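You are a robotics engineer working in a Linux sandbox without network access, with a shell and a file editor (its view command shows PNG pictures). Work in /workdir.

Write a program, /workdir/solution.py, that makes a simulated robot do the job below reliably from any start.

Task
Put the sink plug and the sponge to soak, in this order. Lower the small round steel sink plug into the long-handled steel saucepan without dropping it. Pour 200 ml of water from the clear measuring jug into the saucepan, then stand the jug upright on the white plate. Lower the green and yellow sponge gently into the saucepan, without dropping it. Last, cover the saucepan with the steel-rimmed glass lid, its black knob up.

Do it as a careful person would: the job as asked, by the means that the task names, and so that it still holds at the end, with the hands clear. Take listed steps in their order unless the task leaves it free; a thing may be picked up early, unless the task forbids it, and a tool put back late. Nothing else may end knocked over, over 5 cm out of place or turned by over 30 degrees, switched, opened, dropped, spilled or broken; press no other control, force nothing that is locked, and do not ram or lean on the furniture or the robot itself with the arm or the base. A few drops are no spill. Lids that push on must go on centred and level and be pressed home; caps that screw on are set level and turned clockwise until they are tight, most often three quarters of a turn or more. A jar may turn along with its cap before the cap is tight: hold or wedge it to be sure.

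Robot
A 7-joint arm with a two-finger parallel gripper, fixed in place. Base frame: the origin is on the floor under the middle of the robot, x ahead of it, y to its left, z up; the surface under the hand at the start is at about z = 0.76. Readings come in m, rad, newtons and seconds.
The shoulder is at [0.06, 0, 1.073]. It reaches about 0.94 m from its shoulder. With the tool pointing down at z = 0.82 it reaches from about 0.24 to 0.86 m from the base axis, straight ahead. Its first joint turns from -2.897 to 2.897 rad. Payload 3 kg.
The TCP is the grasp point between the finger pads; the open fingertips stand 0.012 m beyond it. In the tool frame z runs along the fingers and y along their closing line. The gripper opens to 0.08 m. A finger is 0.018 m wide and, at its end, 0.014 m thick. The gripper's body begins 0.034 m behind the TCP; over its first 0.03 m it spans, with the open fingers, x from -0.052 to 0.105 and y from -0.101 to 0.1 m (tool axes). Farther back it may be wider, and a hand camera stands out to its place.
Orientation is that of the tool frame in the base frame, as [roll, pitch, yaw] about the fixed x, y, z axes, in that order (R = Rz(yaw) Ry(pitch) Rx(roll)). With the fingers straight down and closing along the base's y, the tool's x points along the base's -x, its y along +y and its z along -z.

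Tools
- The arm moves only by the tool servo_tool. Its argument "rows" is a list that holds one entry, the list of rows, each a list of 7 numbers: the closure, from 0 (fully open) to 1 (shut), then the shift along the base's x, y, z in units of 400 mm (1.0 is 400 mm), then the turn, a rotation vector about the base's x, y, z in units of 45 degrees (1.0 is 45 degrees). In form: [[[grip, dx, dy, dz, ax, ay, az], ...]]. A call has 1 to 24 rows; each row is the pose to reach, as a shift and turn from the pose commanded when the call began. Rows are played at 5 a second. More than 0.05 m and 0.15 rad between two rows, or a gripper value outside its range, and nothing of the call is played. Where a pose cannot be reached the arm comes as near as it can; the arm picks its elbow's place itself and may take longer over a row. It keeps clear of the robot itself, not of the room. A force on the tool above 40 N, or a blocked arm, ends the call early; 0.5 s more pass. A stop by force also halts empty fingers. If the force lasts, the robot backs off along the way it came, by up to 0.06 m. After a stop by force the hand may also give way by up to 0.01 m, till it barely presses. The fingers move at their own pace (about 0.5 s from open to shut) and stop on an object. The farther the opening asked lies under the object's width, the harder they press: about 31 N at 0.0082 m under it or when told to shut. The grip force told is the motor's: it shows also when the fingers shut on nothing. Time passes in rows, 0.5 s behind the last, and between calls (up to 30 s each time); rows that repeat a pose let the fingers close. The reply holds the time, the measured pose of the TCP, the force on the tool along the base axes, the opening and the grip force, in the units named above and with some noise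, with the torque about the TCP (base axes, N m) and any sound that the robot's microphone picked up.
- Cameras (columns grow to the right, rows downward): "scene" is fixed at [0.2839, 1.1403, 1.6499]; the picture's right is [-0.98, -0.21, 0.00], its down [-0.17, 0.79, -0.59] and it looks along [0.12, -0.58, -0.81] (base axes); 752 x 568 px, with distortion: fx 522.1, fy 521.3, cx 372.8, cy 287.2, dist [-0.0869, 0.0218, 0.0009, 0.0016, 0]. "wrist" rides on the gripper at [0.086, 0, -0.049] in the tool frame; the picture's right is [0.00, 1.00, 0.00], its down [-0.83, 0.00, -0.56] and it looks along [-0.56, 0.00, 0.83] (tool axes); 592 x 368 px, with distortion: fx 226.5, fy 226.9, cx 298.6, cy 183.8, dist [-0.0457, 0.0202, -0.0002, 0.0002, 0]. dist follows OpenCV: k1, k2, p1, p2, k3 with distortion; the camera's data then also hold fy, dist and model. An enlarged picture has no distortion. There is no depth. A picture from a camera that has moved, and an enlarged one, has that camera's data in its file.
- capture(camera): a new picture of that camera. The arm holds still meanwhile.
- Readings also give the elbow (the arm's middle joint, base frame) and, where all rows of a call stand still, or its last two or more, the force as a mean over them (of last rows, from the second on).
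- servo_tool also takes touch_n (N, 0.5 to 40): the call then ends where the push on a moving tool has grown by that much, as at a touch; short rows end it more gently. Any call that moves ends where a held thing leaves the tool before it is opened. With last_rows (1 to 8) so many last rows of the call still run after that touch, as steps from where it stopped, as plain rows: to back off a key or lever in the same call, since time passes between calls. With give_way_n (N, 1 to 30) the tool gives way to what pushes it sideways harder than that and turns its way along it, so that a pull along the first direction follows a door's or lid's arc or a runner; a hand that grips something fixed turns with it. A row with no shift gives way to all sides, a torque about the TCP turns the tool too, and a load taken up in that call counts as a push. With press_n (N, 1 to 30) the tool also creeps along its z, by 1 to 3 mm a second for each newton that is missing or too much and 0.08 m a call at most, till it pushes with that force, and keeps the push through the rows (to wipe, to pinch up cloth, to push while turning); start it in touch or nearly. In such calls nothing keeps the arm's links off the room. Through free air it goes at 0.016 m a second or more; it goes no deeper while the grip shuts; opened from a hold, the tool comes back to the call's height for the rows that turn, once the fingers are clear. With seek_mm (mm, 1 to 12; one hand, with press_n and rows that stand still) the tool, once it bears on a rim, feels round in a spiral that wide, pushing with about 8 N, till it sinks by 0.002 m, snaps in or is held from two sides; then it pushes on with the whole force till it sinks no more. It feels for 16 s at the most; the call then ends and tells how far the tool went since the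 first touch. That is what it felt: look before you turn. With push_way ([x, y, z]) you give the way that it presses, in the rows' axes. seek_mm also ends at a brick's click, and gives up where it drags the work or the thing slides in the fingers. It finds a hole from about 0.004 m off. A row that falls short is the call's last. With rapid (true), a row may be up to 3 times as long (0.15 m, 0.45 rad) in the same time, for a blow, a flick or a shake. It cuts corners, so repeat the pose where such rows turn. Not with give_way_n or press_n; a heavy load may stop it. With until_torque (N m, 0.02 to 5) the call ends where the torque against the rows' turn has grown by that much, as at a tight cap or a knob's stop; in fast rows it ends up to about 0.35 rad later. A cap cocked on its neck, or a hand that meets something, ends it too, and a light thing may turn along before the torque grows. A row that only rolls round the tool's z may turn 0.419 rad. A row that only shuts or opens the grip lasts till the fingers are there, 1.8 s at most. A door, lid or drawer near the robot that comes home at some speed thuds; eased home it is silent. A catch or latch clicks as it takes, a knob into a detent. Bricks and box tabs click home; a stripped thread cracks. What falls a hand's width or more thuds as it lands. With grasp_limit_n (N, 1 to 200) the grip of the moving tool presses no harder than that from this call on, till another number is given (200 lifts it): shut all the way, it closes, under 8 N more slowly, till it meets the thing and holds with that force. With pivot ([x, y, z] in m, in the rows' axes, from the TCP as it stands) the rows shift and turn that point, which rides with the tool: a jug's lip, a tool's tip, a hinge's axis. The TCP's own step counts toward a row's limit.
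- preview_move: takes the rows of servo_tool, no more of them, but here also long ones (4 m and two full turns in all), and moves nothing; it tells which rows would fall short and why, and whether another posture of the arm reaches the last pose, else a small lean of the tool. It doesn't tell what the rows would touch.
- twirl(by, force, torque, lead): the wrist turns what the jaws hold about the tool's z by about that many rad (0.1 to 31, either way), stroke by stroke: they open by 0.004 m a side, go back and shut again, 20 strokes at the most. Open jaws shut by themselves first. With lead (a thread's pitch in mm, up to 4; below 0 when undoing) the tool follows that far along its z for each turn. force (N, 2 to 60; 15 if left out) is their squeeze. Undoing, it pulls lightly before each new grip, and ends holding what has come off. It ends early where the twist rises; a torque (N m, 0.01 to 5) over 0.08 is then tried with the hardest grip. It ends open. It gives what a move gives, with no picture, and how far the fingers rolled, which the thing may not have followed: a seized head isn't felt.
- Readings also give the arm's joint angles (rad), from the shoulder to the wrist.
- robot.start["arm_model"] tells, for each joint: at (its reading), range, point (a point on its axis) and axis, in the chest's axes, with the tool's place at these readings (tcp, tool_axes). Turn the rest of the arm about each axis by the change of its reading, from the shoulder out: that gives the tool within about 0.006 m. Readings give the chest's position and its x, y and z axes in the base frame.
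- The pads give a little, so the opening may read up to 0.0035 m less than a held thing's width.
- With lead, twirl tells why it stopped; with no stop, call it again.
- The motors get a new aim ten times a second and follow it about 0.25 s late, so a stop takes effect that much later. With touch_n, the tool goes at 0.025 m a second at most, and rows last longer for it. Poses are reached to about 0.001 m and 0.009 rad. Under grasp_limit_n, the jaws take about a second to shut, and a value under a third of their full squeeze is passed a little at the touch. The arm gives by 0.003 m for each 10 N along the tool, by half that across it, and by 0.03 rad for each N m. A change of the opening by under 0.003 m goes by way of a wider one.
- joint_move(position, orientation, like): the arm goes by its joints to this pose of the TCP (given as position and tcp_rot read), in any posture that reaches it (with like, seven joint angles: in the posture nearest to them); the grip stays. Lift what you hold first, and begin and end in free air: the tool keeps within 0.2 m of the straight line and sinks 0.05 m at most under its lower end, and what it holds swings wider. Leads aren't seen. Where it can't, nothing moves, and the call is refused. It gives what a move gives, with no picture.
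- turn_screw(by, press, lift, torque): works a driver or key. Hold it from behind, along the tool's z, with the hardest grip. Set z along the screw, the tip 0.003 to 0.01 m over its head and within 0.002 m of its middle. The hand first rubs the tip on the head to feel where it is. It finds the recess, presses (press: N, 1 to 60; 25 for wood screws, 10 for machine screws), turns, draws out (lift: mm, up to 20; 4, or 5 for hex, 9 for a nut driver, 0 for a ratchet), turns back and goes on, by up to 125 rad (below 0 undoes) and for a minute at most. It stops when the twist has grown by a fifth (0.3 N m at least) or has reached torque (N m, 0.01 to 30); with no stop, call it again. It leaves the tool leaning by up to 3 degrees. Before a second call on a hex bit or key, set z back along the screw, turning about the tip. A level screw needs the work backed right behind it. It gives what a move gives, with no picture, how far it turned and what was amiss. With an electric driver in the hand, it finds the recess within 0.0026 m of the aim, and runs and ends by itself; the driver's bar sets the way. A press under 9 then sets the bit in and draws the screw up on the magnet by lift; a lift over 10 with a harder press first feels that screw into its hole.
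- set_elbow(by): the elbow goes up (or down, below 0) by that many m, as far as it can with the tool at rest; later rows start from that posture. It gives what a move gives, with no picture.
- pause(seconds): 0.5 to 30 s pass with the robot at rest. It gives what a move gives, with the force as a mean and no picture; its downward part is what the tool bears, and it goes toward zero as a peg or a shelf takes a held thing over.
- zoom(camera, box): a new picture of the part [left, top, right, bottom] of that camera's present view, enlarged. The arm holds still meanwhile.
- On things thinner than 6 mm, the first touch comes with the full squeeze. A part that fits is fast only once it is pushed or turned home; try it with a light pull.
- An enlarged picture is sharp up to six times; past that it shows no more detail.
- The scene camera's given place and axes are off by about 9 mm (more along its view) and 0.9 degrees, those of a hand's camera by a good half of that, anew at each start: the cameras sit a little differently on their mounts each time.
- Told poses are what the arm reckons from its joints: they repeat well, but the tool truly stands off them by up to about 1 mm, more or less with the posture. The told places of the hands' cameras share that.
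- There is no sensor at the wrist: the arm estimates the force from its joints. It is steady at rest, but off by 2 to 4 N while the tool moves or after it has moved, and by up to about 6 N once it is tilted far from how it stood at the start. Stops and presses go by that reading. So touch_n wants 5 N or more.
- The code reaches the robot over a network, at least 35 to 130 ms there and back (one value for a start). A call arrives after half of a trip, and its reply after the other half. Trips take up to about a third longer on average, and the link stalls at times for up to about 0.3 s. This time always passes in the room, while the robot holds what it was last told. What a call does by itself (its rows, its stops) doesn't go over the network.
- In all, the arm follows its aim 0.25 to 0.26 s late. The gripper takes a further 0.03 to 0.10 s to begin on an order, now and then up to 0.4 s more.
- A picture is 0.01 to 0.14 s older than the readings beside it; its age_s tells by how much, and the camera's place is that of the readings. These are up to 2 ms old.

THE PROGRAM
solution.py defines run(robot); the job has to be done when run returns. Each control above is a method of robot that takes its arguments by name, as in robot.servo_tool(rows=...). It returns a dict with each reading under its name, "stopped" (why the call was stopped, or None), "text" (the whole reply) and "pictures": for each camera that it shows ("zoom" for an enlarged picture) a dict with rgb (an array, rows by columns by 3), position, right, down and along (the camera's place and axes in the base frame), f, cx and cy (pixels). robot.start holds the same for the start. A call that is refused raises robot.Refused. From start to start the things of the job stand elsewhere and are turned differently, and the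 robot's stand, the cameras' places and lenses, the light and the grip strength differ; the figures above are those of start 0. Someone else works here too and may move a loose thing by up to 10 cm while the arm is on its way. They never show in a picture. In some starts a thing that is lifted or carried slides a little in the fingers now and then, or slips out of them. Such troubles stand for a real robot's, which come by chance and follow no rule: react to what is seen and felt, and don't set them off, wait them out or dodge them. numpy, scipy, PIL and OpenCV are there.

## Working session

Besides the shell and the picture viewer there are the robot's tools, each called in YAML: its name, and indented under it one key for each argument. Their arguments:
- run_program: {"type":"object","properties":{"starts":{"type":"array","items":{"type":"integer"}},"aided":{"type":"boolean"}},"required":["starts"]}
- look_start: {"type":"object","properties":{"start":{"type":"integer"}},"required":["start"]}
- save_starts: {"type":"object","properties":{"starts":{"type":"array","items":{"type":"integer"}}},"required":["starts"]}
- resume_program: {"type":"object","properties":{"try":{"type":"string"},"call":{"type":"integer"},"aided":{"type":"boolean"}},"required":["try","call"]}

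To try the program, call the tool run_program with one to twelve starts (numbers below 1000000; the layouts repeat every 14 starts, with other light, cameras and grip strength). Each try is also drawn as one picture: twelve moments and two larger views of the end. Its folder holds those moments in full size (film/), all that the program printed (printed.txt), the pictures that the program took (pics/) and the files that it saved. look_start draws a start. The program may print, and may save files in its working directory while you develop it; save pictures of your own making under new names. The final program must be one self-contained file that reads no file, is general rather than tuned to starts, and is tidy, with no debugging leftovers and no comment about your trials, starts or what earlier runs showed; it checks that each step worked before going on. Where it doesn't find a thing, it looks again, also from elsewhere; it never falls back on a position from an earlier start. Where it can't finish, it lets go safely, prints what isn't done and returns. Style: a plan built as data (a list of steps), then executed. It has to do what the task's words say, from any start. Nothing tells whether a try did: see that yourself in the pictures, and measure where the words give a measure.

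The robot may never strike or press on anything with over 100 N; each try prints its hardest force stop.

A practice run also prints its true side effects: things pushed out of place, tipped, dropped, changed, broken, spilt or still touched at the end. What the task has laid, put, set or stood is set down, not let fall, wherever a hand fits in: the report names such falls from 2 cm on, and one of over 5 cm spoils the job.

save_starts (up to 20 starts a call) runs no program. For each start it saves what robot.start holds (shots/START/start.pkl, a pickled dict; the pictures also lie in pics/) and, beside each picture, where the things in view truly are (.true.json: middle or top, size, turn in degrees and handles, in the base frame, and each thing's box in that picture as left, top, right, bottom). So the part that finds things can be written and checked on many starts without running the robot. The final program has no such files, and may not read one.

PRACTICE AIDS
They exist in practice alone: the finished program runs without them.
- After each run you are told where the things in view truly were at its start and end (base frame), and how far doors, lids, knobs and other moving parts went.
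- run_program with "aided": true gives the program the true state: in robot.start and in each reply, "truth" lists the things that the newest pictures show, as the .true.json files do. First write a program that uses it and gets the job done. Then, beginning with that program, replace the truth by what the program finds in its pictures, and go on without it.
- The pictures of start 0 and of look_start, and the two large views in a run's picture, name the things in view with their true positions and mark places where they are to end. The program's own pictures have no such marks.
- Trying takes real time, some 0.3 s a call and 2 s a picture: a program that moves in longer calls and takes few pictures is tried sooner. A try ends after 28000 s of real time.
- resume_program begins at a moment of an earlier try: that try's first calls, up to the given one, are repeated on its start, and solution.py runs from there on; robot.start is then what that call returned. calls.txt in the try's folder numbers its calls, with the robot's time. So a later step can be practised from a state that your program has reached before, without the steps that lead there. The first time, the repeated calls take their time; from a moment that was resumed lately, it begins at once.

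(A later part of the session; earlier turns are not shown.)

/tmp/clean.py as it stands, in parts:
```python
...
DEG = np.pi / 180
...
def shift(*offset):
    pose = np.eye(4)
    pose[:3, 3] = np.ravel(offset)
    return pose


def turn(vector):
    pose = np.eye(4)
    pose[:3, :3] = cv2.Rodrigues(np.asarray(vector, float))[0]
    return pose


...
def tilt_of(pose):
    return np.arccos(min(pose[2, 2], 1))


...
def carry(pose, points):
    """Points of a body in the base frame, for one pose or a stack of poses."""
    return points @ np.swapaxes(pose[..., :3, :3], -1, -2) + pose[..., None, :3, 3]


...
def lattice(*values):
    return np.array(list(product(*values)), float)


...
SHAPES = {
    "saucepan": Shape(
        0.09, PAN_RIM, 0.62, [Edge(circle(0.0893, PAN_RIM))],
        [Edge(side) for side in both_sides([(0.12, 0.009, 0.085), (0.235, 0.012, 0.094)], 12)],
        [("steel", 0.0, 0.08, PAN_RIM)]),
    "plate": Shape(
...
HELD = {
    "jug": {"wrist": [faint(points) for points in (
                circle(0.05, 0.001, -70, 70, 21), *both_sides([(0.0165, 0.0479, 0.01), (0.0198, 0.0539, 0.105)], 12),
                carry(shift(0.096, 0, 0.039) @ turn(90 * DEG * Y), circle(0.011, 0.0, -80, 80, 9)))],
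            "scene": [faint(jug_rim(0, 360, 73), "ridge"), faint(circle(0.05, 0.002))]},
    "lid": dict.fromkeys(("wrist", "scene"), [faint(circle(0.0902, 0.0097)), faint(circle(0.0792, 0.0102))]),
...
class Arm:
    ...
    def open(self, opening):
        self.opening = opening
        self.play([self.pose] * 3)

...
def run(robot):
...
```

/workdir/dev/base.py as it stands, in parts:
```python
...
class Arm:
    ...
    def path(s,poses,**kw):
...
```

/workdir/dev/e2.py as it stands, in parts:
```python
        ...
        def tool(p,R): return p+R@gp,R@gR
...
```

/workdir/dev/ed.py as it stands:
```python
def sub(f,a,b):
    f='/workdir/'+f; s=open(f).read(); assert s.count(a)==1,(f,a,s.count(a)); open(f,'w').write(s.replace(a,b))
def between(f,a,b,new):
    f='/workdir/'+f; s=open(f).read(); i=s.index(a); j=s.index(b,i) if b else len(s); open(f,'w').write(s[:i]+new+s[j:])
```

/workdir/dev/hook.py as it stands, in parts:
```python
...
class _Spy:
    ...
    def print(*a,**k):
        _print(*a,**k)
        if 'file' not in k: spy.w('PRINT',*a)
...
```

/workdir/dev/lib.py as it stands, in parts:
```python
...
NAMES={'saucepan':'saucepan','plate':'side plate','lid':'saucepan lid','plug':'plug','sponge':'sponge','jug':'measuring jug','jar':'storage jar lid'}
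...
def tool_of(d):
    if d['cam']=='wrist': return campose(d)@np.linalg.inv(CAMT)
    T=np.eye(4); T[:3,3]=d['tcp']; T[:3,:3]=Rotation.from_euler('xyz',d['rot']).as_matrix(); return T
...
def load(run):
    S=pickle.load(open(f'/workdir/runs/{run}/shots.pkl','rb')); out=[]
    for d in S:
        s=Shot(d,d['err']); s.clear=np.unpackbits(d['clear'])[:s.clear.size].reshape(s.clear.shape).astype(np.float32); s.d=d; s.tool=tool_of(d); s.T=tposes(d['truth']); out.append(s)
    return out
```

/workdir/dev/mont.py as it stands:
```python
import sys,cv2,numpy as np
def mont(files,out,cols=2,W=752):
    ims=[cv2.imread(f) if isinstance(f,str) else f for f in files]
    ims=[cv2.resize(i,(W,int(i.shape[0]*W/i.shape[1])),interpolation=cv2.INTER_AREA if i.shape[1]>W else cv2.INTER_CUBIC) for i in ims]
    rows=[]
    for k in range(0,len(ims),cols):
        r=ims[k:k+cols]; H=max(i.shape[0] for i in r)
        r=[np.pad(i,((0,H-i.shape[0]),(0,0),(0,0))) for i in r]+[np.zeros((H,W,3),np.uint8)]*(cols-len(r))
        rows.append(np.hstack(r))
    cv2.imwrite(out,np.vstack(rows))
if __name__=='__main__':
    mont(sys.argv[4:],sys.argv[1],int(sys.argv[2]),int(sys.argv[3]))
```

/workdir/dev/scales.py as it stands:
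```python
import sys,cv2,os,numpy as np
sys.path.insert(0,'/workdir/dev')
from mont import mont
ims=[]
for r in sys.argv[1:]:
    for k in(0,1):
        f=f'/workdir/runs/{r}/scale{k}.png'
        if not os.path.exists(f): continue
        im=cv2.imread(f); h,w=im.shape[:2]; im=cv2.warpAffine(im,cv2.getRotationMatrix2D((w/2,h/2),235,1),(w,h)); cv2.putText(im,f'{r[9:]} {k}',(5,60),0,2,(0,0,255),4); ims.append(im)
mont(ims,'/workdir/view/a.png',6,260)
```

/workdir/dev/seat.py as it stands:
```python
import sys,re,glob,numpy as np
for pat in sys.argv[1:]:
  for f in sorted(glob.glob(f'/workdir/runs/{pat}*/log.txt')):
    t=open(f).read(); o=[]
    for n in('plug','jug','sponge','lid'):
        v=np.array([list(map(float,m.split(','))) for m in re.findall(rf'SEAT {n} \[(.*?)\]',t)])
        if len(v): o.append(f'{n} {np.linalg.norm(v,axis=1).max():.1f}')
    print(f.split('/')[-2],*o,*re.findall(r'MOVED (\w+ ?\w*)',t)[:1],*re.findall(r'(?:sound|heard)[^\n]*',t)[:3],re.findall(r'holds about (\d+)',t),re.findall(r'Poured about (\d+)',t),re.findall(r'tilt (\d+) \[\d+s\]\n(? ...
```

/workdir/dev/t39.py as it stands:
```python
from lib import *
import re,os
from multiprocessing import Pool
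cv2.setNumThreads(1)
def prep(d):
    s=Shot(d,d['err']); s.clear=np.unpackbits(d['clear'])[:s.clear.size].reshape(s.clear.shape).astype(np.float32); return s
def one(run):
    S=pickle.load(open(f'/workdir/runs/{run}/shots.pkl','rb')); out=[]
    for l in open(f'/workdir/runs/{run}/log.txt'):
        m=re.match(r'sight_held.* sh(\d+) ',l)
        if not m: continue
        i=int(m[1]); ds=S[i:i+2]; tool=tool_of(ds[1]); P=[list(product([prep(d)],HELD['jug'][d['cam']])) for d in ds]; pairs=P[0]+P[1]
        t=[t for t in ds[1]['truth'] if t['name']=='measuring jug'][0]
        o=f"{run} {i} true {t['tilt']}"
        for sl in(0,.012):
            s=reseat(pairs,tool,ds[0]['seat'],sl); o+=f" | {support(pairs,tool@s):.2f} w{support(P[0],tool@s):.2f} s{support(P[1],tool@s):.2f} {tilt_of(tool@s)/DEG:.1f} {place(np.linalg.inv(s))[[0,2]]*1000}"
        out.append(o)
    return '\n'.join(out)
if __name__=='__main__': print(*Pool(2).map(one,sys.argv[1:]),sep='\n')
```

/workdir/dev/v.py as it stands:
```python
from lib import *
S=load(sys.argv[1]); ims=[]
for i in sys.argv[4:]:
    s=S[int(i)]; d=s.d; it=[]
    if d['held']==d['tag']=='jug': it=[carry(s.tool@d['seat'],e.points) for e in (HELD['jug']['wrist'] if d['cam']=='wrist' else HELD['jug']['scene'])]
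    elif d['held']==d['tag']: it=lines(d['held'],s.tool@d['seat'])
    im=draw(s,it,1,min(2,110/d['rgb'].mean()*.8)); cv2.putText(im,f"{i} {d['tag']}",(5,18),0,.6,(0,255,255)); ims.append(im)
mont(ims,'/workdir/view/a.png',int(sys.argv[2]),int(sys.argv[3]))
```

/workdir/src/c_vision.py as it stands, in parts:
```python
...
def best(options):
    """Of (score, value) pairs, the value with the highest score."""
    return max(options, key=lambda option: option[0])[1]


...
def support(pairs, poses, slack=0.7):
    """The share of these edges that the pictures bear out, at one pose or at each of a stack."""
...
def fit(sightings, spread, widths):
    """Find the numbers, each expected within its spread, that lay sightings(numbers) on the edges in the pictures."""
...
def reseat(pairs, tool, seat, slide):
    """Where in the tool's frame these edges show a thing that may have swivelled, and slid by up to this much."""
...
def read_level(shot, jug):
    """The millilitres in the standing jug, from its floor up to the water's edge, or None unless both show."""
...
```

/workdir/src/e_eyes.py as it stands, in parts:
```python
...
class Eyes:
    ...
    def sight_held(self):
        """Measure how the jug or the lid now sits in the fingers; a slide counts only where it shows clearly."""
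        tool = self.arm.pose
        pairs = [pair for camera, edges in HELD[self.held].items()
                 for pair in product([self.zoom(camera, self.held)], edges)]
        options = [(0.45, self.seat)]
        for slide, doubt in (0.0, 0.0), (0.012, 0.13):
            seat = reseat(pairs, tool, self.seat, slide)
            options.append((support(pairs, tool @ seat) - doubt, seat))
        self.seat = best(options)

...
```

run_program:
  starts: [51,59,69,70,71,72,74,77,78,79]
  aided: true

```text
start 51: the program ran to its end; ended at 159 s after 82 calls; force stops 0; side effects: none; picture: runs/026_start51/film.png
truly, at the start (base frame, m): plug middle [0.546, -0.065, 0.773], turned -149.0 degrees; saucepan middle [0.801, 0.047, 0.809], turned -45.0 degrees; measuring jug middle [0.633, 0.244, 0.832], turned -45.0 degrees; side plate middle [0.783, 0.359, 0.77], turned -41.0 degrees; sponge middle [0.433, 0.071, 0.776]; saucepan lid middle [0.815, -0.276, 0.789], turned -41.0 degrees; storage jar lid middle [0.509, 0.361, 0.894], turned -33.0 degrees
truly, at the end (base frame, m): plug middle [0.546, -0.065, 0.773], turned -149.0 degrees; saucepan middle [0.801, 0.047, 0.809], turned -45.0 degrees; measuring jug middle [0.774, 0.346, 0.839], turned -131.0 degrees; side plate middle [0.783, 0.359, 0.77], turned -41.0 degrees; sponge middle [0.433, 0.071, 0.776]; saucepan lid middle [0.815, -0.276, 0.789], turned -41.0 degrees; storage jar lid middle [0.509, 0.361, 0.894], turned -33.0 degrees; storage jar middle [0.509, 0.361, 0.829], turned -33.0 degrees; almond bowl middle [0.633, 0.52, 0.783], turned -45.0 degrees; steel milk jug middle [0.914, 0.548, 0.828], turned 105.0 degrees; big grinder jar middle [1.044, 0.158, 0.833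], turned -45.0 degrees; cardamom bowl middle [0.714, 0.594, 0.774], turned -45.0 degrees
truly, parts that move: kitchen scale tare button slides from 0 (shut) to 2 (open) mm: -0 at the start, -0 to -0 on the way, -0 at the end
The jug holds about 299 ml.
Poured about 199 ml.
All steps are done.

start 59: the program ran to its end; ended at 170 s after 94 calls; force stops 0; side effects: none; picture: runs/026_start59/film.png
truly, at the start (base frame, m): plug middle [0.248, 0.383, 0.773], turned 80.0 degrees; saucepan middle [0.483, 0.65, 0.809], turned 0.0 degrees; measuring jug middle [0.209, 0.618, 0.832], turned -95.0 degrees; side plate middle [0.209, 0.887, 0.77], turned 87.0 degrees; sponge middle [0.078, 0.441, 0.776]; saucepan lid middle [0.643, 0.413, 0.789], turned -79.0 degrees; storage jar lid middle [0.055, 0.665, 0.894], turned 12.0 degrees; storage jar middle [0.055, 0.665, 0.829], turned 12.0 degrees
truly, at the end (base frame, m): plug middle [0.248, 0.383, 0.773], turned 80.0 degrees; saucepan middle [0.483, 0.65, 0.809], turned 0.0 degrees; measuring jug middle [0.207, 0.878, 0.839], turned -101.0 degrees; side plate middle [0.209, 0.887, 0.77], turned 87.0 degrees; sponge middle [0.078, 0.441, 0.776]; saucepan lid middle [0.643, 0.413, 0.789], turned -79.0 degrees; storage jar lid middle [0.055, 0.665, 0.894], turned 12.0 degrees; storage jar middle [0.055, 0.665, 0.829], turned 12.0 degrees; almond bowl middle [0.03, 0.865, 0.783], turned 0.0 degrees; steel milk jug middle [0.209, 1.084, 0.828], turned 150.0 degrees; cardamom bowl middle [0.035, 0.975, 0.774], turned 0.0 degrees; spice pot lid middle [0.04, 1.095, 0.844], turned 0.0 degrees; spoon middle [-0.055, 0.685, 0.769], turned 94.0 degrees; cashew bowl middle [-0.09, 0.825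, 0.78], turned 0.0 degrees; storage jar lid middle [-0.07, 1.09, 0.879], turned 5.0 degrees; pistachio bowl middle [-0.07, 0.94, 0.777], turned 0.0 degrees
truly, parts that move: kitchen scale tare button slides from 0 (shut) to 2 (open) mm: -0 at the start, -0 to -0 on the way, -0 at the end
The jug holds about 296 ml.
Poured about 197 ml.
All steps are done.

start 69: the program ran to its end; ended at 159 s after 82 calls; force stops 0; side effects: none; picture: runs/026_start69/film.png
truly, at the start (base frame, m): plug middle [0.457, 0.34, 0.773], turned -138.0 degrees; saucepan middle [0.533, 0.6, 0.809], turned 0.0 degrees; measuring jug middle [0.275, 0.62, 0.832], turned 0.0 degrees; side plate middle [0.317, 0.823, 0.77], turned -106.0 degrees; sponge middle [0.256, 0.427, 0.776]; saucepan lid middle [0.692, 0.386, 0.789], turned 15.0 degrees
truly, at the end (base frame, m): plug middle [0.457, 0.34, 0.773], turned -138.0 degrees; saucepan middle [0.533, 0.6, 0.809], turned 0.0 degrees; measuring jug middle [0.313, 0.808, 0.839], turned -102.0 degrees; side plate middle [0.317, 0.823, 0.77], turned -106.0 degrees; sponge middle [0.256, 0.427, 0.776]; saucepan lid middle [0.692, 0.386, 0.789], turned 15.0 degrees; storage jar lid middle [0.105, 0.615, 0.894], turned 12.0 degrees; storage jar middle [0.105, 0.615, 0.829], turned 12.0 degrees; almond bowl middle [0.08, 0.815, 0.783], turned 0.0 degrees; steel milk jug middle [0.259, 1.034, 0.828], turned 150.0 degrees; big grinder jar middle [0.627, 0.85, 0.833], turned 0.0 degrees; cardamom bowl middle [0.085, 0.925, 0.774], turned 0.0 degrees; flour sieve middle [0.415, 1.035, 0.784], turned 0.0 degrees; spice pot lid middle [0.09, 1.045, 0.844], turned 0.0 degrees
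truly, parts that move: kitchen scale tare button slides from 0 (shut) to 2 (open) mm: -0 at the start, -0 to -0 on the way, -0 at the end
The jug holds about 301 ml.
Poured about 195 ml.
All steps are done.

start 70: the program ran to its end; ended at 163 s after 84 calls; force stops 0; side effects: none; picture: runs/026_start70/film.png
truly, at the start (base frame, m): plug middle [0.554, 0.335, 0.773], turned -164.0 degrees; saucepan middle [0.483, 0.6, 0.809], turned 0.0 degrees; measuring jug middle [0.171, 0.427, 0.832], turned 133.0 degrees; side plate middle [0.25, 0.84, 0.77], turned 0.0 degrees; sponge middle [0.443, 0.371, 0.776]; saucepan lid middle [0.753, 0.366, 0.789], turned -99.0 degrees
truly, at the end (base frame, m): plug middle [0.554, 0.335, 0.773], turned -164.0 degrees; saucepan middle [0.483, 0.6, 0.809], turned 0.0 degrees; measuring jug middle [0.243, 0.825, 0.839], turned -105.0 degrees; side plate middle [0.25, 0.84, 0.77], turned 0.0 degrees; sponge middle [0.443, 0.371, 0.776]; saucepan lid middle [0.753, 0.366, 0.789], turned -99.0 degrees; storage jar lid middle [0.055, 0.615, 0.894], turned 12.0 degrees; storage jar middle [0.055, 0.615, 0.829], turned 12.0 degrees; almond bowl middle [0.03, 0.815, 0.783], turned 0.0 degrees; steel milk jug middle [0.209, 1.034, 0.828], turned 150.0 degrees; cardamom bowl middle [0.035, 0.925, 0.774], turned 0.0 degrees; spice pot lid middle [0.04, 1.045, 0.844], turned 0.0 degrees; big grinder jar middle [0.577, 0.85, 0.833], turned 0.0 degrees; flour sieve middle [0.365, 1.035, 0.784], turned 0.0 degrees
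truly, parts that move: kitchen scale tare button slides from 0 (shut) to 2 (open) mm: -0 at the start, -0 to -0 on the way, -0 at the end
The jug holds about 297 ml.
Poured about 205 ml.
All steps are done.

start 71: the program ran to its end; ended at 169 s after 87 calls; force stops 0; side effects: none; picture: runs/026_start71/film.png
truly, at the start (base frame, m): plug middle [0.259, 0.393, 0.773], turned -33.0 degrees; saucepan middle [0.433, 0.65, 0.809], turned 0.0 degrees; measuring jug middle [0.175, 0.67, 0.832], turned 0.0 degrees; side plate middle [0.298, 0.875, 0.77], turned -76.0 degrees; sponge middle [0.108, 0.481, 0.776]; saucepan lid middle [0.555, 0.419, 0.789], turned 88.0 degrees
truly, at the end (base frame, m): plug middle [0.259, 0.393, 0.773], turned -33.0 degrees; saucepan middle [0.433, 0.65, 0.809], turned 0.0 degrees; measuring jug middle [0.298, 0.861, 0.839], turned -91.0 degrees; side plate middle [0.298, 0.875, 0.77], turned -76.0 degrees; sponge middle [0.108, 0.481, 0.776]; saucepan lid middle [0.555, 0.419, 0.789], turned 88.0 degrees; big grinder jar middle [0.527, 0.9, 0.833], turned 0.0 degrees; big grinder jar lid pin middle [0.591, 0.898, 0.903], slid to -0.0 (shut 0.0, open 0.003); storage jar lid middle [0.005, 0.665, 0.894], turned 12.0 degrees; storage jar middle [0.005, 0.665, 0.829], turned 12.0 degrees; flour sieve middle [0.315, 1.085, 0.784], turned 0.0 degrees; steel milk jug middle [0.159, 1.084, 0.828], turned 150.0 degrees
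truly, parts that move: kitchen scale tare button slides from 0 (shut) to 2 (open) mm: -0 at the start, -0 to -0 on the way, -0 at the end; big grinder jar lid pin slides from 0 (shut) to 3 (open) mm: -0 at the start, -0 to -0 on the way, -0 at the end
The jug holds about 298 ml.
Poured about 205 ml.
All steps are done.

start 72: the program ran to its end; ended at 152 s after 82 calls; force stops 0; side effects: none; picture: runs/026_start72/film.png
truly, at the start (base frame, m): plug middle [0.238, 0.295, 0.773], turned -5.0 degrees; saucepan middle [0.533, 0.55, 0.809], turned 0.0 degrees; measuring jug middle [0.275, 0.57, 0.832], turned 0.0 degrees; side plate middle [0.34, 0.76, 0.77], turned 179.0 degrees; sponge middle [0.133, 0.393, 0.776]; saucepan lid middle [0.863, 0.319, 0.789], turned -141.0 degrees
truly, at the end (base frame, m): plug middle [0.238, 0.295, 0.773], turned -5.0 degrees; saucepan middle [0.533, 0.55, 0.809], turned 0.0 degrees; measuring jug middle [0.34, 0.746, 0.839], turned -90.0 degrees; side plate middle [0.34, 0.76, 0.77], turned 179.0 degrees; sponge middle [0.133, 0.393, 0.776]; saucepan lid middle [0.863, 0.319, 0.789], turned -141.0 degrees; storage jar lid middle [0.105, 0.565, 0.894], turned 12.0 degrees; storage jar middle [0.105, 0.565, 0.829], turned 12.0 degrees; big grinder jar middle [0.627, 0.8, 0.833], turned 0.0 degrees; almond bowl middle [0.08, 0.765, 0.783], turned 0.0 degrees; steel milk jug middle [0.259, 0.984, 0.828], turned 150.0 degrees; flour sieve middle [0.415, 0.985, 0.784], turned 0.0 degrees
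truly, parts that move: kitchen scale tare button slides from 0 (shut) to 2 (open) mm: -0 at the start, -0 to -0 on the way, -0 at the end
The jug holds about 298 ml.
Poured about 199 ml.
All steps are done.

start 74: the program ran to its end; ended at 154 s after 81 calls; force stops 0; side effects: none; picture: runs/026_start74/film.png
truly, at the start (base frame, m): plug middle [0.465, 0.402, 0.773], turned 24.0 degrees; saucepan middle [0.483, 0.55, 0.809], turned 0.0 degrees; measuring jug middle [0.197, 0.556, 0.832], turned -96.0 degrees; side plate middle [0.297, 0.773, 0.77], turned -88.0 degrees; sponge middle [0.27, 0.391, 0.776]; saucepan lid middle [0.641, 0.318, 0.789], turned -179.0 degrees; storage jar lid middle [0.055, 0.565, 0.894], turned 12.0 degrees; storage jar middle [0.055, 0.565, 0.829], turned 12.0 degrees; spoon middle [-0.055, 0.585, 0.769], turned 94.0 degrees; almond bowl middle [0.03, 0.765, 0.783], turned 0.0 degrees; teaspoon middle [-0.12, 0.575, 0.767], turned 87.0 degrees; cashew bowl middle [-0.09, 0.725, 0.78], turned 0.0 degrees
truly, at the end (base frame, m): plug middle [0.465, 0.402, 0.773], turned 24.0 degrees; saucepan middle [0.483, 0.55, 0.809], turned 0.0 degrees; measuring jug middle [0.299, 0.758, 0.839], turned -91.0 degrees; side plate middle [0.297, 0.773, 0.77], turned -88.0 degrees; sponge middle [0.27, 0.391, 0.776]; saucepan lid middle [0.641, 0.318, 0.789], turned -179.0 degrees; storage jar lid middle [0.055, 0.565, 0.894], turned 12.0 degrees; storage jar middle [0.055, 0.565, 0.829], turned 12.0 degrees; big grinder jar middle [0.577, 0.8, 0.833], turned 0.0 degrees; steel milk jug middle [0.209, 0.984, 0.828], turned 150.0 degrees; almond bowl middle [0.03, 0.765, 0.783], turned 0.0 degrees; flour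 sieve middle [0.365, 0.985, 0.784], turned 0.0 degrees
truly, parts that move: kitchen scale tare button slides from 0 (shut) to 2 (open) mm: -0 at the start, -0 to -0 on the way, -0 at the end
The jug holds about 296 ml.
Poured about 201 ml.
All steps are done.

start 77: the program ran to its end; ended at 153 s after 82 calls; force stops 0; side effects: none; picture: runs/026_start77/film.png
truly, at the start (base frame, m): plug middle [0.384, 0.385, 0.773], turned 173.0 degrees; saucepan middle [0.483, 0.55, 0.809], turned 0.0 degrees; measuring jug middle [0.225, 0.57, 0.832], turned 0.0 degrees; side plate middle [0.222, 0.777, 0.77], turned 178.0 degrees; sponge middle [0.252, 0.37, 0.776]; saucepan lid middle [0.599, 0.348, 0.789], turned -96.0 degrees
truly, at the end (base frame, m): plug middle [0.384, 0.385, 0.773], turned 173.0 degrees; saucepan middle [0.483, 0.55, 0.809], turned 0.0 degrees; measuring jug middle [0.224, 0.761, 0.839], turned -82.0 degrees; side plate middle [0.222, 0.777, 0.77], turned 178.0 degrees; sponge middle [0.252, 0.37, 0.776]; saucepan lid middle [0.599, 0.348, 0.789], turned -96.0 degrees; storage jar lid middle [0.055, 0.565, 0.894], turned 12.0 degrees; storage jar middle [0.055, 0.565, 0.829], turned 12.0 degrees; almond bowl middle [0.03, 0.765, 0.783], turned 0.0 degrees; steel milk jug middle [0.209, 0.984, 0.828], turned 150.0 degrees; cardamom bowl middle [0.035, 0.875, 0.774], turned 0.0 degrees; spice pot lid middle [0.04, 0.995, 0.844], turned 0.0 degrees; big grinder jar middle [0.577, 0.8, 0.833], turned 0.0 degrees; flour sieve middle [0.365, 0.985, 0.784], turned 0.0 degrees
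truly, parts that move: kitchen scale tare button slides from 0 (shut) to 2 (open) mm: -0 at the start, -0 to -0 on the way, -0 at the end
The jug holds about 299 ml.
Poured about 197 ml.
All steps are done.

start 78: the program ran to its end; ended at 160 s after 84 calls; force stops 0; side effects: none; picture: runs/026_start78/film.png
truly, at the start (base frame, m): plug middle [0.348, -0.471, 0.773], turned 23.0 degrees; saucepan middle [0.6, -0.433, 0.809], turned -90.0 degrees; measuring jug middle [0.62, -0.175, 0.832], turned -90.0 degrees; side plate middle [0.811, -0.235, 0.77], turned 92.0 degrees; sponge middle [0.314, -0.225, 0.776]; saucepan lid middle [0.352, -0.754, 0.789], turned 4.0 degrees; storage jar lid middle [0.615, -0.005, 0.894], turned -78.0 degrees; storage jar middle [0.615, -0.005, 0.829], turned -78.0 degrees
truly, at the end (base frame, m): plug middle [0.348, -0.471, 0.773], turned 23.0 degrees; saucepan middle [0.6, -0.433, 0.809], turned -90.0 degrees; measuring jug middle [0.795, -0.236, 0.839], turned -180.0 degrees; side plate middle [0.811, -0.235, 0.77], turned 92.0 degrees; sponge middle [0.314, -0.225, 0.776]; saucepan lid middle [0.352, -0.754, 0.789], turned 4.0 degrees; storage jar lid middle [0.615, -0.005, 0.894], turned -78.0 degrees; storage jar middle [0.615, -0.005, 0.829], turned -78.0 degrees; big grinder jar middle [0.85, -0.527, 0.833], turned -90.0 degrees; almond bowl middle [0.815, 0.02, 0.783], turned -90.0 degrees; steel milk jug middle [1.034, -0.16, 0.828], turned 60.0 degrees; flour sieve middle [1.035, -0.315, 0.784], turned -90.0 degrees
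truly, parts that move: kitchen scale tare button slides from 0 (shut) to 2 (open) mm: -0 at the start, -0 to -0 on the way, -0 at the end
The jug holds about 304 ml.
Poured about 197 ml.
All steps are done.

start 79: the program ran to its end; ended at 160 s after 82 calls; force stops 0; side effects: none; picture: runs/026_start79/film.png
truly, at the start (base frame, m): plug middle [0.546, -0.065, 0.773], turned -149.0 degrees; saucepan middle [0.801, 0.048, 0.809], turned -45.0 degrees; measuring jug middle [0.632, 0.244, 0.832], turned -45.0 degrees; side plate middle [0.783, 0.359, 0.77], turned -41.0 degrees; sponge middle [0.433, 0.071, 0.776]; saucepan lid middle [0.815, -0.276, 0.789], turned -41.0 degrees
truly, at the end (base frame, m): plug middle [0.546, -0.065, 0.773], turned -149.0 degrees; saucepan middle [0.801, 0.048, 0.809], turned -45.0 degrees; measuring jug middle [0.774, 0.343, 0.839], turned -127.0 degrees; side plate middle [0.783, 0.359, 0.77], turned -41.0 degrees; sponge middle [0.433, 0.071, 0.776]; saucepan lid middle [0.815, -0.276, 0.789], turned -41.0 degrees; storage jar lid middle [0.509, 0.361, 0.894], turned -33.0 degrees; storage jar middle [0.509, 0.361, 0.829], turned -33.0 degrees; almond bowl middle [0.633, 0.52, 0.783], turned -45.0 degrees; steel milk jug middle [0.914, 0.548, 0.828], turned 105.0 degrees; big grinder jar middle [1.044, 0.158, 0.833], turned -45.0 degrees; cardamom bowl middle [0.714, 0.594, 0.774], turned -45.0 degrees
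truly, parts that move: kitchen scale tare button slides from 0 (shut) to 2 (open) mm: -0 at the start, -0 to -0 on the way, -0 at the end
The jug holds about 296 ml.
Poured about 198 ml.
All steps are done.
```

```bash
cd /workdir && cat src/*.py > solution.py && rm -f view/a.png && python dev/scales.py $(ls runs | grep 026_); python dev/seat.py 026
```

```text
026_start51 jug 5.2 storage jar ['299'] ['199'] ['71']
026_start59 jug 15.6 storage jar ['296'] ['197'] ['73']
026_start69 jug 2.4 storage jar ['301'] ['195'] ['72']
026_start70 jug 3.1 storage jar ['297'] ['205'] ['73']
026_start71 jug 2.2 ['298'] ['205'] ['72']
026_start72 jug 3.4 ['298'] ['199'] ['73']
026_start74 jug 3.7 ['296'] ['201'] ['72']
026_start77 jug 7.9 ['299'] ['197'] ['72']
026_start78 jug 4.8 ['304'] ['197'] ['72']
026_start79 jug 5.5 ['296'] ['198'] ['73']
```

View /workdir/view/a.png

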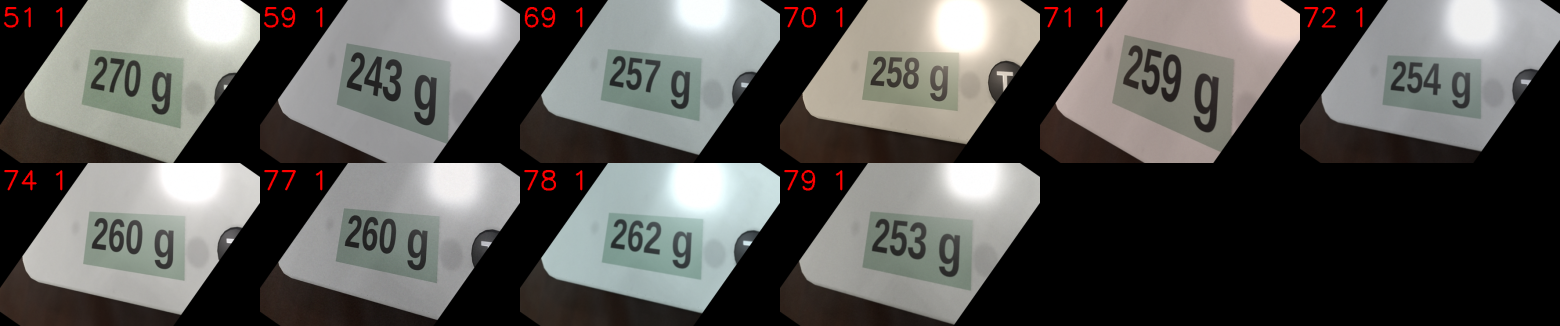

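```bash
cd /workdir && for s in 59 51; do echo == $s; grep "^survey" runs/026_start$s/log.txt | cut -c1-330; grep "sight_held\|read_tilt" runs/026_start$s/log.txt | cut -c21-200; done; (cd dev; python t39.py 026_start59); rm -f view/a.png; python dev/v.py 026_start59 3 600 20 21 22 23 24 25
```

```text
== 59
survey () -> None {'wrist': [-3.2, 4.7, -0.9, -7.8, 4.3, -7.4], 'scene': [1.1, 0.2, 3.3, 3.5, -14.8, -7.1]}saucepan err [-0.0, 1.0, -0.5] true yaw 0.0 tilt 0 plate err [-1.2, 0.5, 0.0] true yaw 87.0 tilt 0 lid err [-0.2, 0.9, 0.0] true yaw -79.0 tilt 0 plug err [0.1, -0.2, 0.5] true yaw 80.0 tilt 0 sponge err [-0.1, 0.3, 0.0] tr
e 0.62 sh12 <[0.2098, 0.6399, 0.924] yaw -94.5 tilt 1.2> grip <[0.0696, -0.0002, 0.1273] yaw -0.5 tilt 157.0> err [-1.4, 0.2, -0.2] true yaw -95.0 tilt 2 [117s]
e 0.63 sh16 <[0.5469, 0.5276, 0.8767] yaw -40.8 tilt 54.2> grip <[0.0701, -0.0004, 0.1278] yaw 0.1 tilt 157.3> err [-0.3, -0.3, -0.5] true yaw -41.0 tilt 55 [151s]
e 0.68 sh20 <[0.5492, 0.5247, 0.9038] yaw -40.2 tilt 69.8> grip <[0.07, -0.0003, 0.1277] yaw 0.4 tilt 156.8> err [0.3, -0.7, -0.7] true yaw -39.0 tilt 70 [352s]
8 70.4 deg 138 ml [384s]
e 0.68 sh23 <[0.549, 0.5278, 0.9107] yaw -39.6 tilt 72.0> grip <[0.07, -0.0004, 0.1277] yaw -0.1 tilt 157.0> err [1.1, 0.2, -0.3] true yaw -39.0 tilt 72 [526s]
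6 72.6 deg 106 ml [558s]
e 0.77 sh26 <[0.5421, 0.5301, 0.9213] yaw -38.8 tilt 74.5> grip <[0.0667, -0.0004, 0.1164] yaw -0.3 tilt 155.0> err [-5.2, 4.5, 7.4] true yaw -40.0 tilt 72 [701s]
7 72.0 deg 114 ml [729s]
e 0.73 sh29 <[0.5464, 0.5279, 0.9197] yaw -40.9 tilt 75.3> grip <[0.0664, -0.0004, 0.1165] yaw -0.1 tilt 155.4> err [-5.3, 4.6, 7.0] true yaw -41.0 tilt 73 [857s]
2 72.3 deg 109 ml [877s]
e 0.78 sh32 <[0.5454, 0.5276, 0.921] yaw -39.5 tilt 75.6> grip <[0.0664, -0.0004, 0.1166] yaw -0.2 tilt 155.7> err [-4.3, 4.5, 6.9] true yaw -40.0 tilt 73 [946s]
4 73.0 deg 100 ml [968s]
e 0.56 sh35 <[0.4807, 0.5824, 0.926] yaw -39.7 tilt 0.3> grip <[0.0653, -0.0004, 0.1161] yaw -0.4 tilt 156.2> err [4.7, -3.5, 9.4] true yaw -40.0 tilt 2 [1019s]
e 0.62 sh38 <[-0.3041, 0.7481, 0.9427] yaw -39.7 tilt 2.9> grip <[0.0647, -0.0004, 0.1146] yaw -0.8 tilt 159.2> err [1.4, -2.1, 15.3] true yaw -40.0 tilt 1 [1075s]
== 51
survey () -> None {'wrist': [-4.9, -4.1, 1.3, -5.7, -3.3, 4.4], 'scene': [-6.7, -2.2, -6.8, -0.3, -1.5, -3.4]}saucepan err [-0.2, -1.6, -0.5] true yaw -45.0 tilt 0 plate err [0.3, -2.0, 0.0] true yaw -41.0 tilt 0 lid err [-1.4, -2.3, 0.0] true yaw -41.0 tilt 0 plug err [-0.8, -0.9, 0.5] true yaw -149.0 tilt 0 sponge err [-0.7, -
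e 0.69 sh12 <[0.6227, 0.2524, 0.9194] yaw -44.2 tilt 5.0> grip <[0.0681, 0.0003, 0.1276] yaw -1.0 tilt 165.4> err [0.4, -1.6, -0.0] true yaw -45.0 tilt 5 [120s]
e 0.60 sh16 <[0.7429, -0.0911, 0.8802] yaw -90.7 tilt 57.5> grip <[0.0693, 0.0003, 0.1261] yaw -0.6 tilt 162.0> err [-1.0, -0.2, 1.1] true yaw -92.0 tilt 56 [159s]
e 0.65 sh20 <[0.7427, -0.0892, 0.903] yaw -89.6 tilt 70.0> grip <[0.07, 0.0004, 0.1284] yaw -1.2 tilt 162.0> err [-0.7, -1.3, -0.9] true yaw -92.0 tilt 68 [356s]
1 70.5 deg 136 ml [389s]
e 0.71 sh23 <[0.7433, -0.0862, 0.9085] yaw -92.2 tilt 71.2> grip <[0.0706, 0.0004, 0.1302] yaw -0.3 tilt 163.0> err [-0.3, -1.5, -1.6] true yaw -93.0 tilt 70 [537s]
2 71.7 deg 117 ml [572s]
e 0.70 sh26 <[0.7413, -0.0865, 0.9105] yaw -88.9 tilt 71.9> grip <[0.0702, 0.0004, 0.1303] yaw -0.5 tilt 163.2> err [-0.3, -2.3, -1.4] true yaw -90.0 tilt 71 [727s]
4 73.0 deg 100 ml [762s]
e 0.72 sh29 <[0.7418, 0.0003, 0.9236] yaw -89.5 tilt 0.9> grip <[0.07, 0.0005, 0.1302] yaw -1.0 tilt 162.5> err [-0.7, 0.1, -3.7] true yaw -90.0 tilt 0 [846s]
e 0.61 sh32 <[0.3152, 0.6707, 0.928] yaw -85.1 tilt 2.9> grip <[0.0666, 0.0006, 0.1311] yaw -0.5 tilt 165.3> err [-1.1, -0.1, -0.4] true yaw -86.0 tilt 0 [916s]
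026_start59 12 true 2 | 0.63 w0.72 s0.59 1.2 [ 69.57 127.28] | 0.62 w0.70 s0.58 1.2 [ 70.11 126.76]
026_start59 16 true 55 | 0.66 w0.81 s0.59 54.2 [ 70.06 127.76] | 0.63 w0.71 s0.60 51.9 [ 71.27 141.63]
026_start59 20 true 70 | 0.59 w0.80 s0.46 69.8 [ 70.03 127.74] | 0.68 w0.77 s0.62 71.5 [ 67.72 119.15]
026_start59 23 true 72 | 0.63 w0.85 s0.49 72.0 [ 69.98 127.71] | 0.68 w0.81 s0.59 72.8 [ 68.49 122.71]
026_start59 26 true 72 | 0.61 w0.86 s0.43 72.2 [ 70.   127.67] | 0.77 w0.88 s0.69 74.5 [ 66.65 116.43]
026_start59 29 true 73 | 0.77 w0.85 s0.72 75.3 [ 66.44 116.54] | 0.73 w0.70 s0.75 76.5 [ 64.62 111.74]
026_start59 32 true 73 | 0.79 w0.87 s0.73 75.6 [ 66.39 116.57] | 0.78 w0.86 s0.72 75.5 [ 66.37 116.91]
026_start59 35 true 2 | 0.50 w0.70 s0.41 0.3 [ 65.29 116.05] | 0.56 w0.73 s0.47 0.5 [ 70.26 122.48]
026_start59 38 true 1 | 0.57 w0.56 s0.57 2.9 [ 64.72 114.56] | 0.62 w0.55 s0.69 0.6 [ 69.31 125.81]
```

View /workdir/view/a.png

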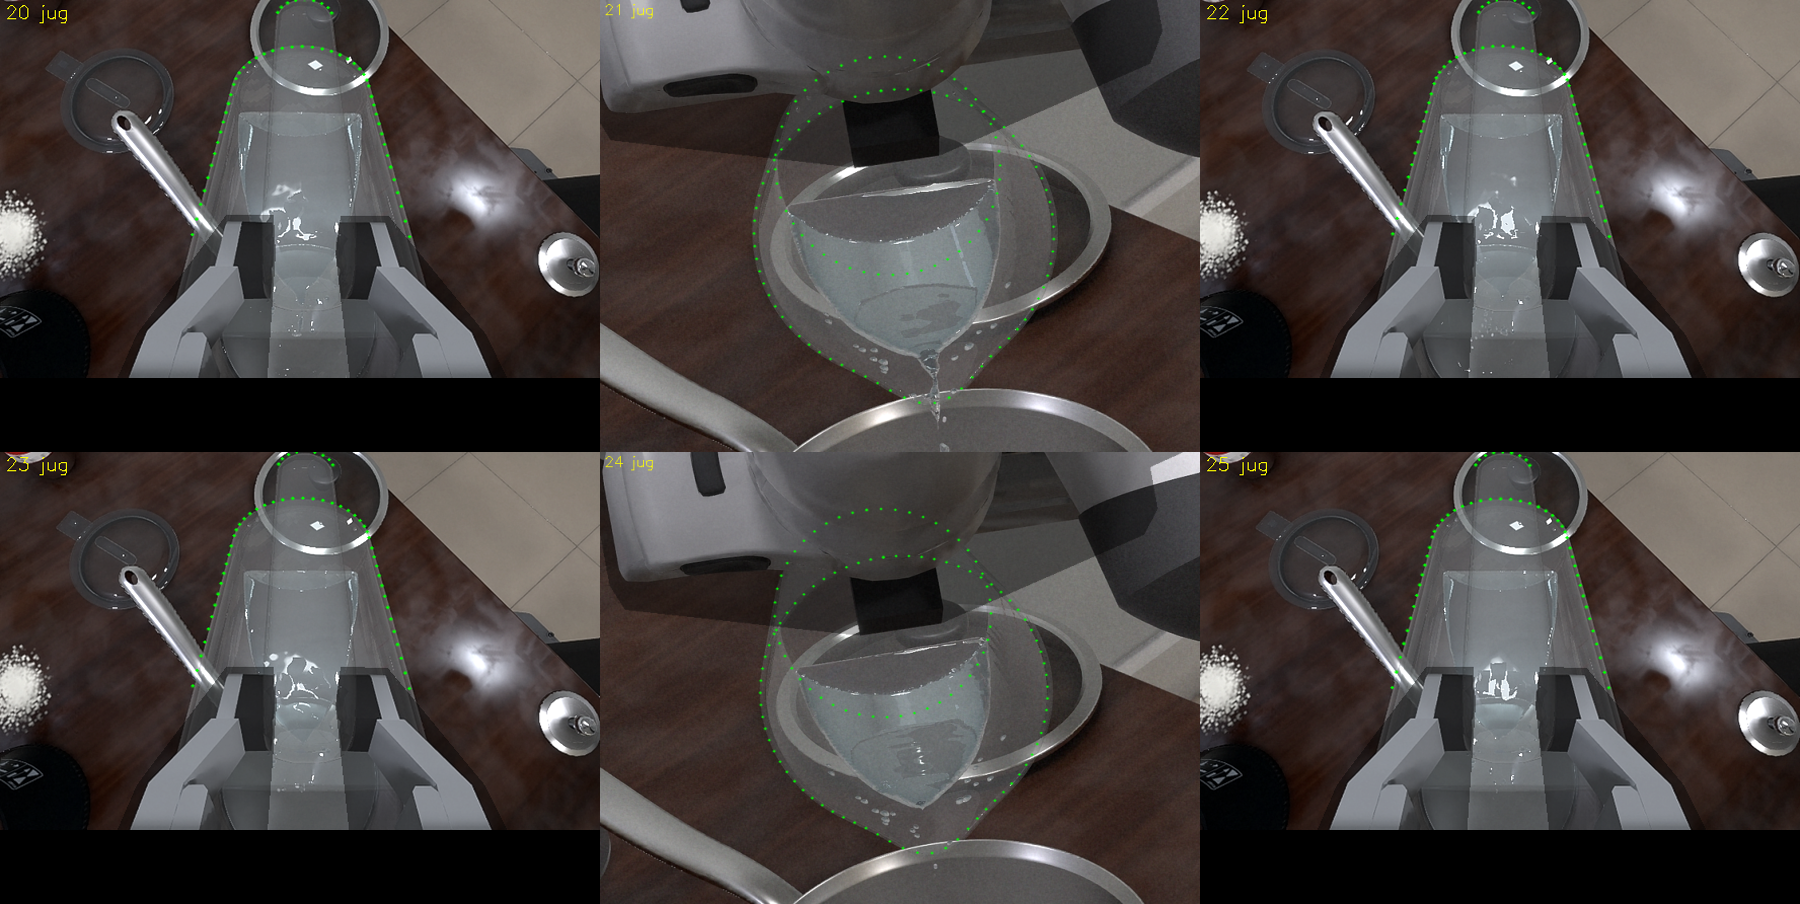

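```bash
cd /workdir/dev && python - <<'EOF'
from ed import *
between('src/c_vision.py','def reseat(','def read_level(','''def reseat(pairs, tool, seat, slide):
    """Where in the tool's frame these edges show a thing that may have swivelled, and slid down by up to this much."""
    def moved(numbers):
        return shift(numbers[:3]) @ turn(numbers[3:]) @ likeliest

    downs = -np.array([tool[2, :3], seat[:3, 2]])  # as the thing is held now, and as it was held upright
    slides = lattice(*[np.arange(0, slide + 0.001, 0.002)] * 2) @ downs
    seats = np.array([shift(by) @ turn(angle * DEG * Y) @ seat for by in slides if np.linalg.norm(by) < slide + 0.001
                      for angle in np.arange(-12, 12.1, 0.5)])
    likeliest = seats[support(pairs, tool @ seats, 2.0).argmax()]
    return moved(fit(lambda numbers: [(*pair, tool @ moved(numbers)) for pair in pairs],
                     np.r_[[0.00003 + slide / 40] * 3, 0.02, 0.04, 0.02], (10, 5, 3)))


''')
EOF
cat > t41.py <<'EOF'
# replay whole sequences of sightings (errors accumulate as in a run); optional slide before the k-th sighting
from lib import *
import re,os
from multiprocessing import Pool
from types import SimpleNamespace as NS
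from t39 import prep
def one(run):
    S=pickle.load(open(f'/workdir/runs/{run}/shots.pkl','rb')); out=[]; seat=None; last=None
    idx=[int(m[1]) for l in open(f'/workdir/runs/{run}/log.txt') if (m:=re.match(r'sight_held.* sh(\d+) ',l))]
    if run[:3] in('024','026'): idx=idx[:-1]
    for i in idx:
        ds=S[i:i+2]; tool=tool_of(ds[1]); h=ds[0]['held']; pairs=[p for d in ds for p in product([prep(d)],HELD[h][d['cam']])]
        if h!=last: seat=ds[0]['seat']; last=h
        t=[t for t in ds[1]['truth'] if t['name']==NAMES[h]][0]
        def err(s): return 1000*np.linalg.norm(carry(tool@s,np.array([[{'jug':.0153}.get(h,0),0,SHAPES[h].height/2]]))[0]-t['centre']),tilt_of(tool@s)/DEG-t['tilt']
        rows=[]
        for s0 in (seat,np.linalg.inv(tool)@shift(.007*Z)@tool@seat):
            ss=[reseat(pairs,tool,s0,sl) for sl in(0,.012)]; rows.append([(support(pairs,tool@s),*err(s)) for s in ss])
            if s0 is seat: new=ss[0] if rows[0][0][0]>.45 else seat
        seat=new; out.append((run,i,h,t['tilt'],np.array(rows)))
    return out
if __name__=='__main__':
    R=sum(Pool(2).map(one,[os.path.basename(r) for p in('019','023','024','025','026') for r in glob.glob(f'/workdir/runs/{p}_*')],1),[])
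    pickle.dump(R,open('seq.pkl','wb'))
    R.sort(key=lambda r:r[4][0,1,0]-r[4][0,0,0]); print(len(R))
    for r in R[-8:]: print(*r[:4],*r[4][0])
    A=np.array([r[4] for r in R]); print('tight err mm',np.percentile(A[:,0,0,1],[50,95,100]))
    T=np.array([r[4] for r in R if r[3]>20]); print('tight tilt',np.percentile(T[:,0,0,2],[0,5,50,95,100]))
    print('gain after a 7 mm slide',np.percentile(A[:,1,1,0]-A[:,1,0,0],[5,25,50,75]),'err tight',np.percentile(A[:,1,0,1],[50,95]),'loose',np.percentile(A[:,1,1,1],[50,95]))
EOF
time python t41.py
```

```text
341
026_start51 16 jug 56 [0.52 1.67 0.68] [ 0.67  3.16 -0.93]
025_start65 37 jug 70 [0.56 1.41 0.5 ] [ 0.72  1.79 -0.39]
023_start45 32 jug 72 [ 0.69  1.4  -0.16] [0.85 1.17 1.47]
024_start51 20 jug 74 [0.54 1.41 1.55] [ 0.71  3.63 -0.16]
024_start51 16 jug 60 [0.56 0.85 0.56] [ 0.75  2.68 -1.08]
026_start70 12 jug 1 [0.49 1.27 0.62] [ 0.68  2.16 -0.11]
019_start34 41 jug 1 [0.54 5.17 1.45] [0.75 4.28 1.05]
024_start53 29 jug 2 [0.45 2.31 0.17] [ 0.72  3.95 -1.79]
tight err mm [1.21 2.31 5.17]
tight tilt [-2.92 -0.65  0.11  0.86  1.58]
gain after a 7 mm slide [0.03 0.1  0.15 0.21] err tight [6.64 8.84] loose [1.79 5.21]
real	3m13.703s
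user	6m8.108s
sys	0m4.734s
```

```bash
cd /workdir/dev && python - <<'EOF'
from ed import *
between('src/c_vision.py','def reseat(','def read_level(','''def reseat(pairs, tool, seats):
    """Where in the tool's frame these edges show a thing that has swivelled in the fingers from one of these seats."""
    def moved(numbers):
        return shift(numbers[:3]) @ turn(numbers[3:]) @ likeliest

    swivelled = np.array([turn(angle * DEG * Y) @ seat for seat in seats for angle in np.arange(-12, 12, 0.25)])
    likeliest = swivelled[support(pairs, tool @ swivelled, 2.0).argmax()]
    return moved(fit(lambda numbers: [(*pair, tool @ moved(numbers)) for pair in pairs],
                     np.array([0.0001, 0.0001, 0.00002, 0.02, 0.04, 0.02]), (10, 5, 3)))


''')
between('src/e_eyes.py','        options = [(0.45, self.seat)]','        self.seat = best(options)','''        ups = tool[2, :3], self.seat[:3, 2]  # as it is held now, and as it was held upright
        slid = [shift(-depth * up) @ self.seat for up in ups for depth in np.arange(0.005, 0.014, 0.002)]
        options = [(0.45, self.seat)]
        for seats, doubt in ([self.seat], 0.0), (slid, 0.13):
            seat = reseat(pairs, tool, seats)
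            options.append((support(pairs, tool @ seat) - doubt, seat))
''')
sub('dev/t41.py',"ss=[reseat(pairs,tool,s0,sl) for sl in(0,.012)]","ss=[reseat(pairs,tool,x) for x in([s0],[shift(-d*u)@s0 for u in(tool[2,:3],s0[:3,2]) for d in np.arange(.005,.014,.002)])]")
EOF
time python t41.py
```

```text
341
019_start35 32 jug 72 [0.73 0.66 0.5 ] [0.81 3.56 0.56]
024_start51 16 jug 60 [0.58 0.47 0.71] [ 0.69  3.7  -1.57]
019_start34 35 jug 71 [0.56 1.98 0.61] [ 0.67  2.3  -0.44]
025_start68 52 jug 1 [ 0.58  2.6  -0.41] [ 0.7   3.38 -0.06]
025_start65 33 jug 56 [ 0.56  2.12 -1.5 ] [ 0.68  3.87 -0.03]
024_start51 20 jug 74 [0.57 0.89 1.89] [ 0.71  3.79 -0.22]
026_start72 26 jug 73 [ 0.56  2.41 -0.7 ] [0.7  2.98 0.88]
019_start34 41 jug 1 [0.54 5.22 1.54] [0.76 7.84 1.03]
tight err mm [1.18 2.39 5.22]
tight tilt [-3.78 -0.82  0.23  1.54  2.15]
gain after a 7 mm slide [-0.03  0.06  0.13  0.17] err tight [6.22 8.4 ] loose [1.55 4.24]
real	2m20.984s
user	4m32.687s
sys	0m2.808s
```

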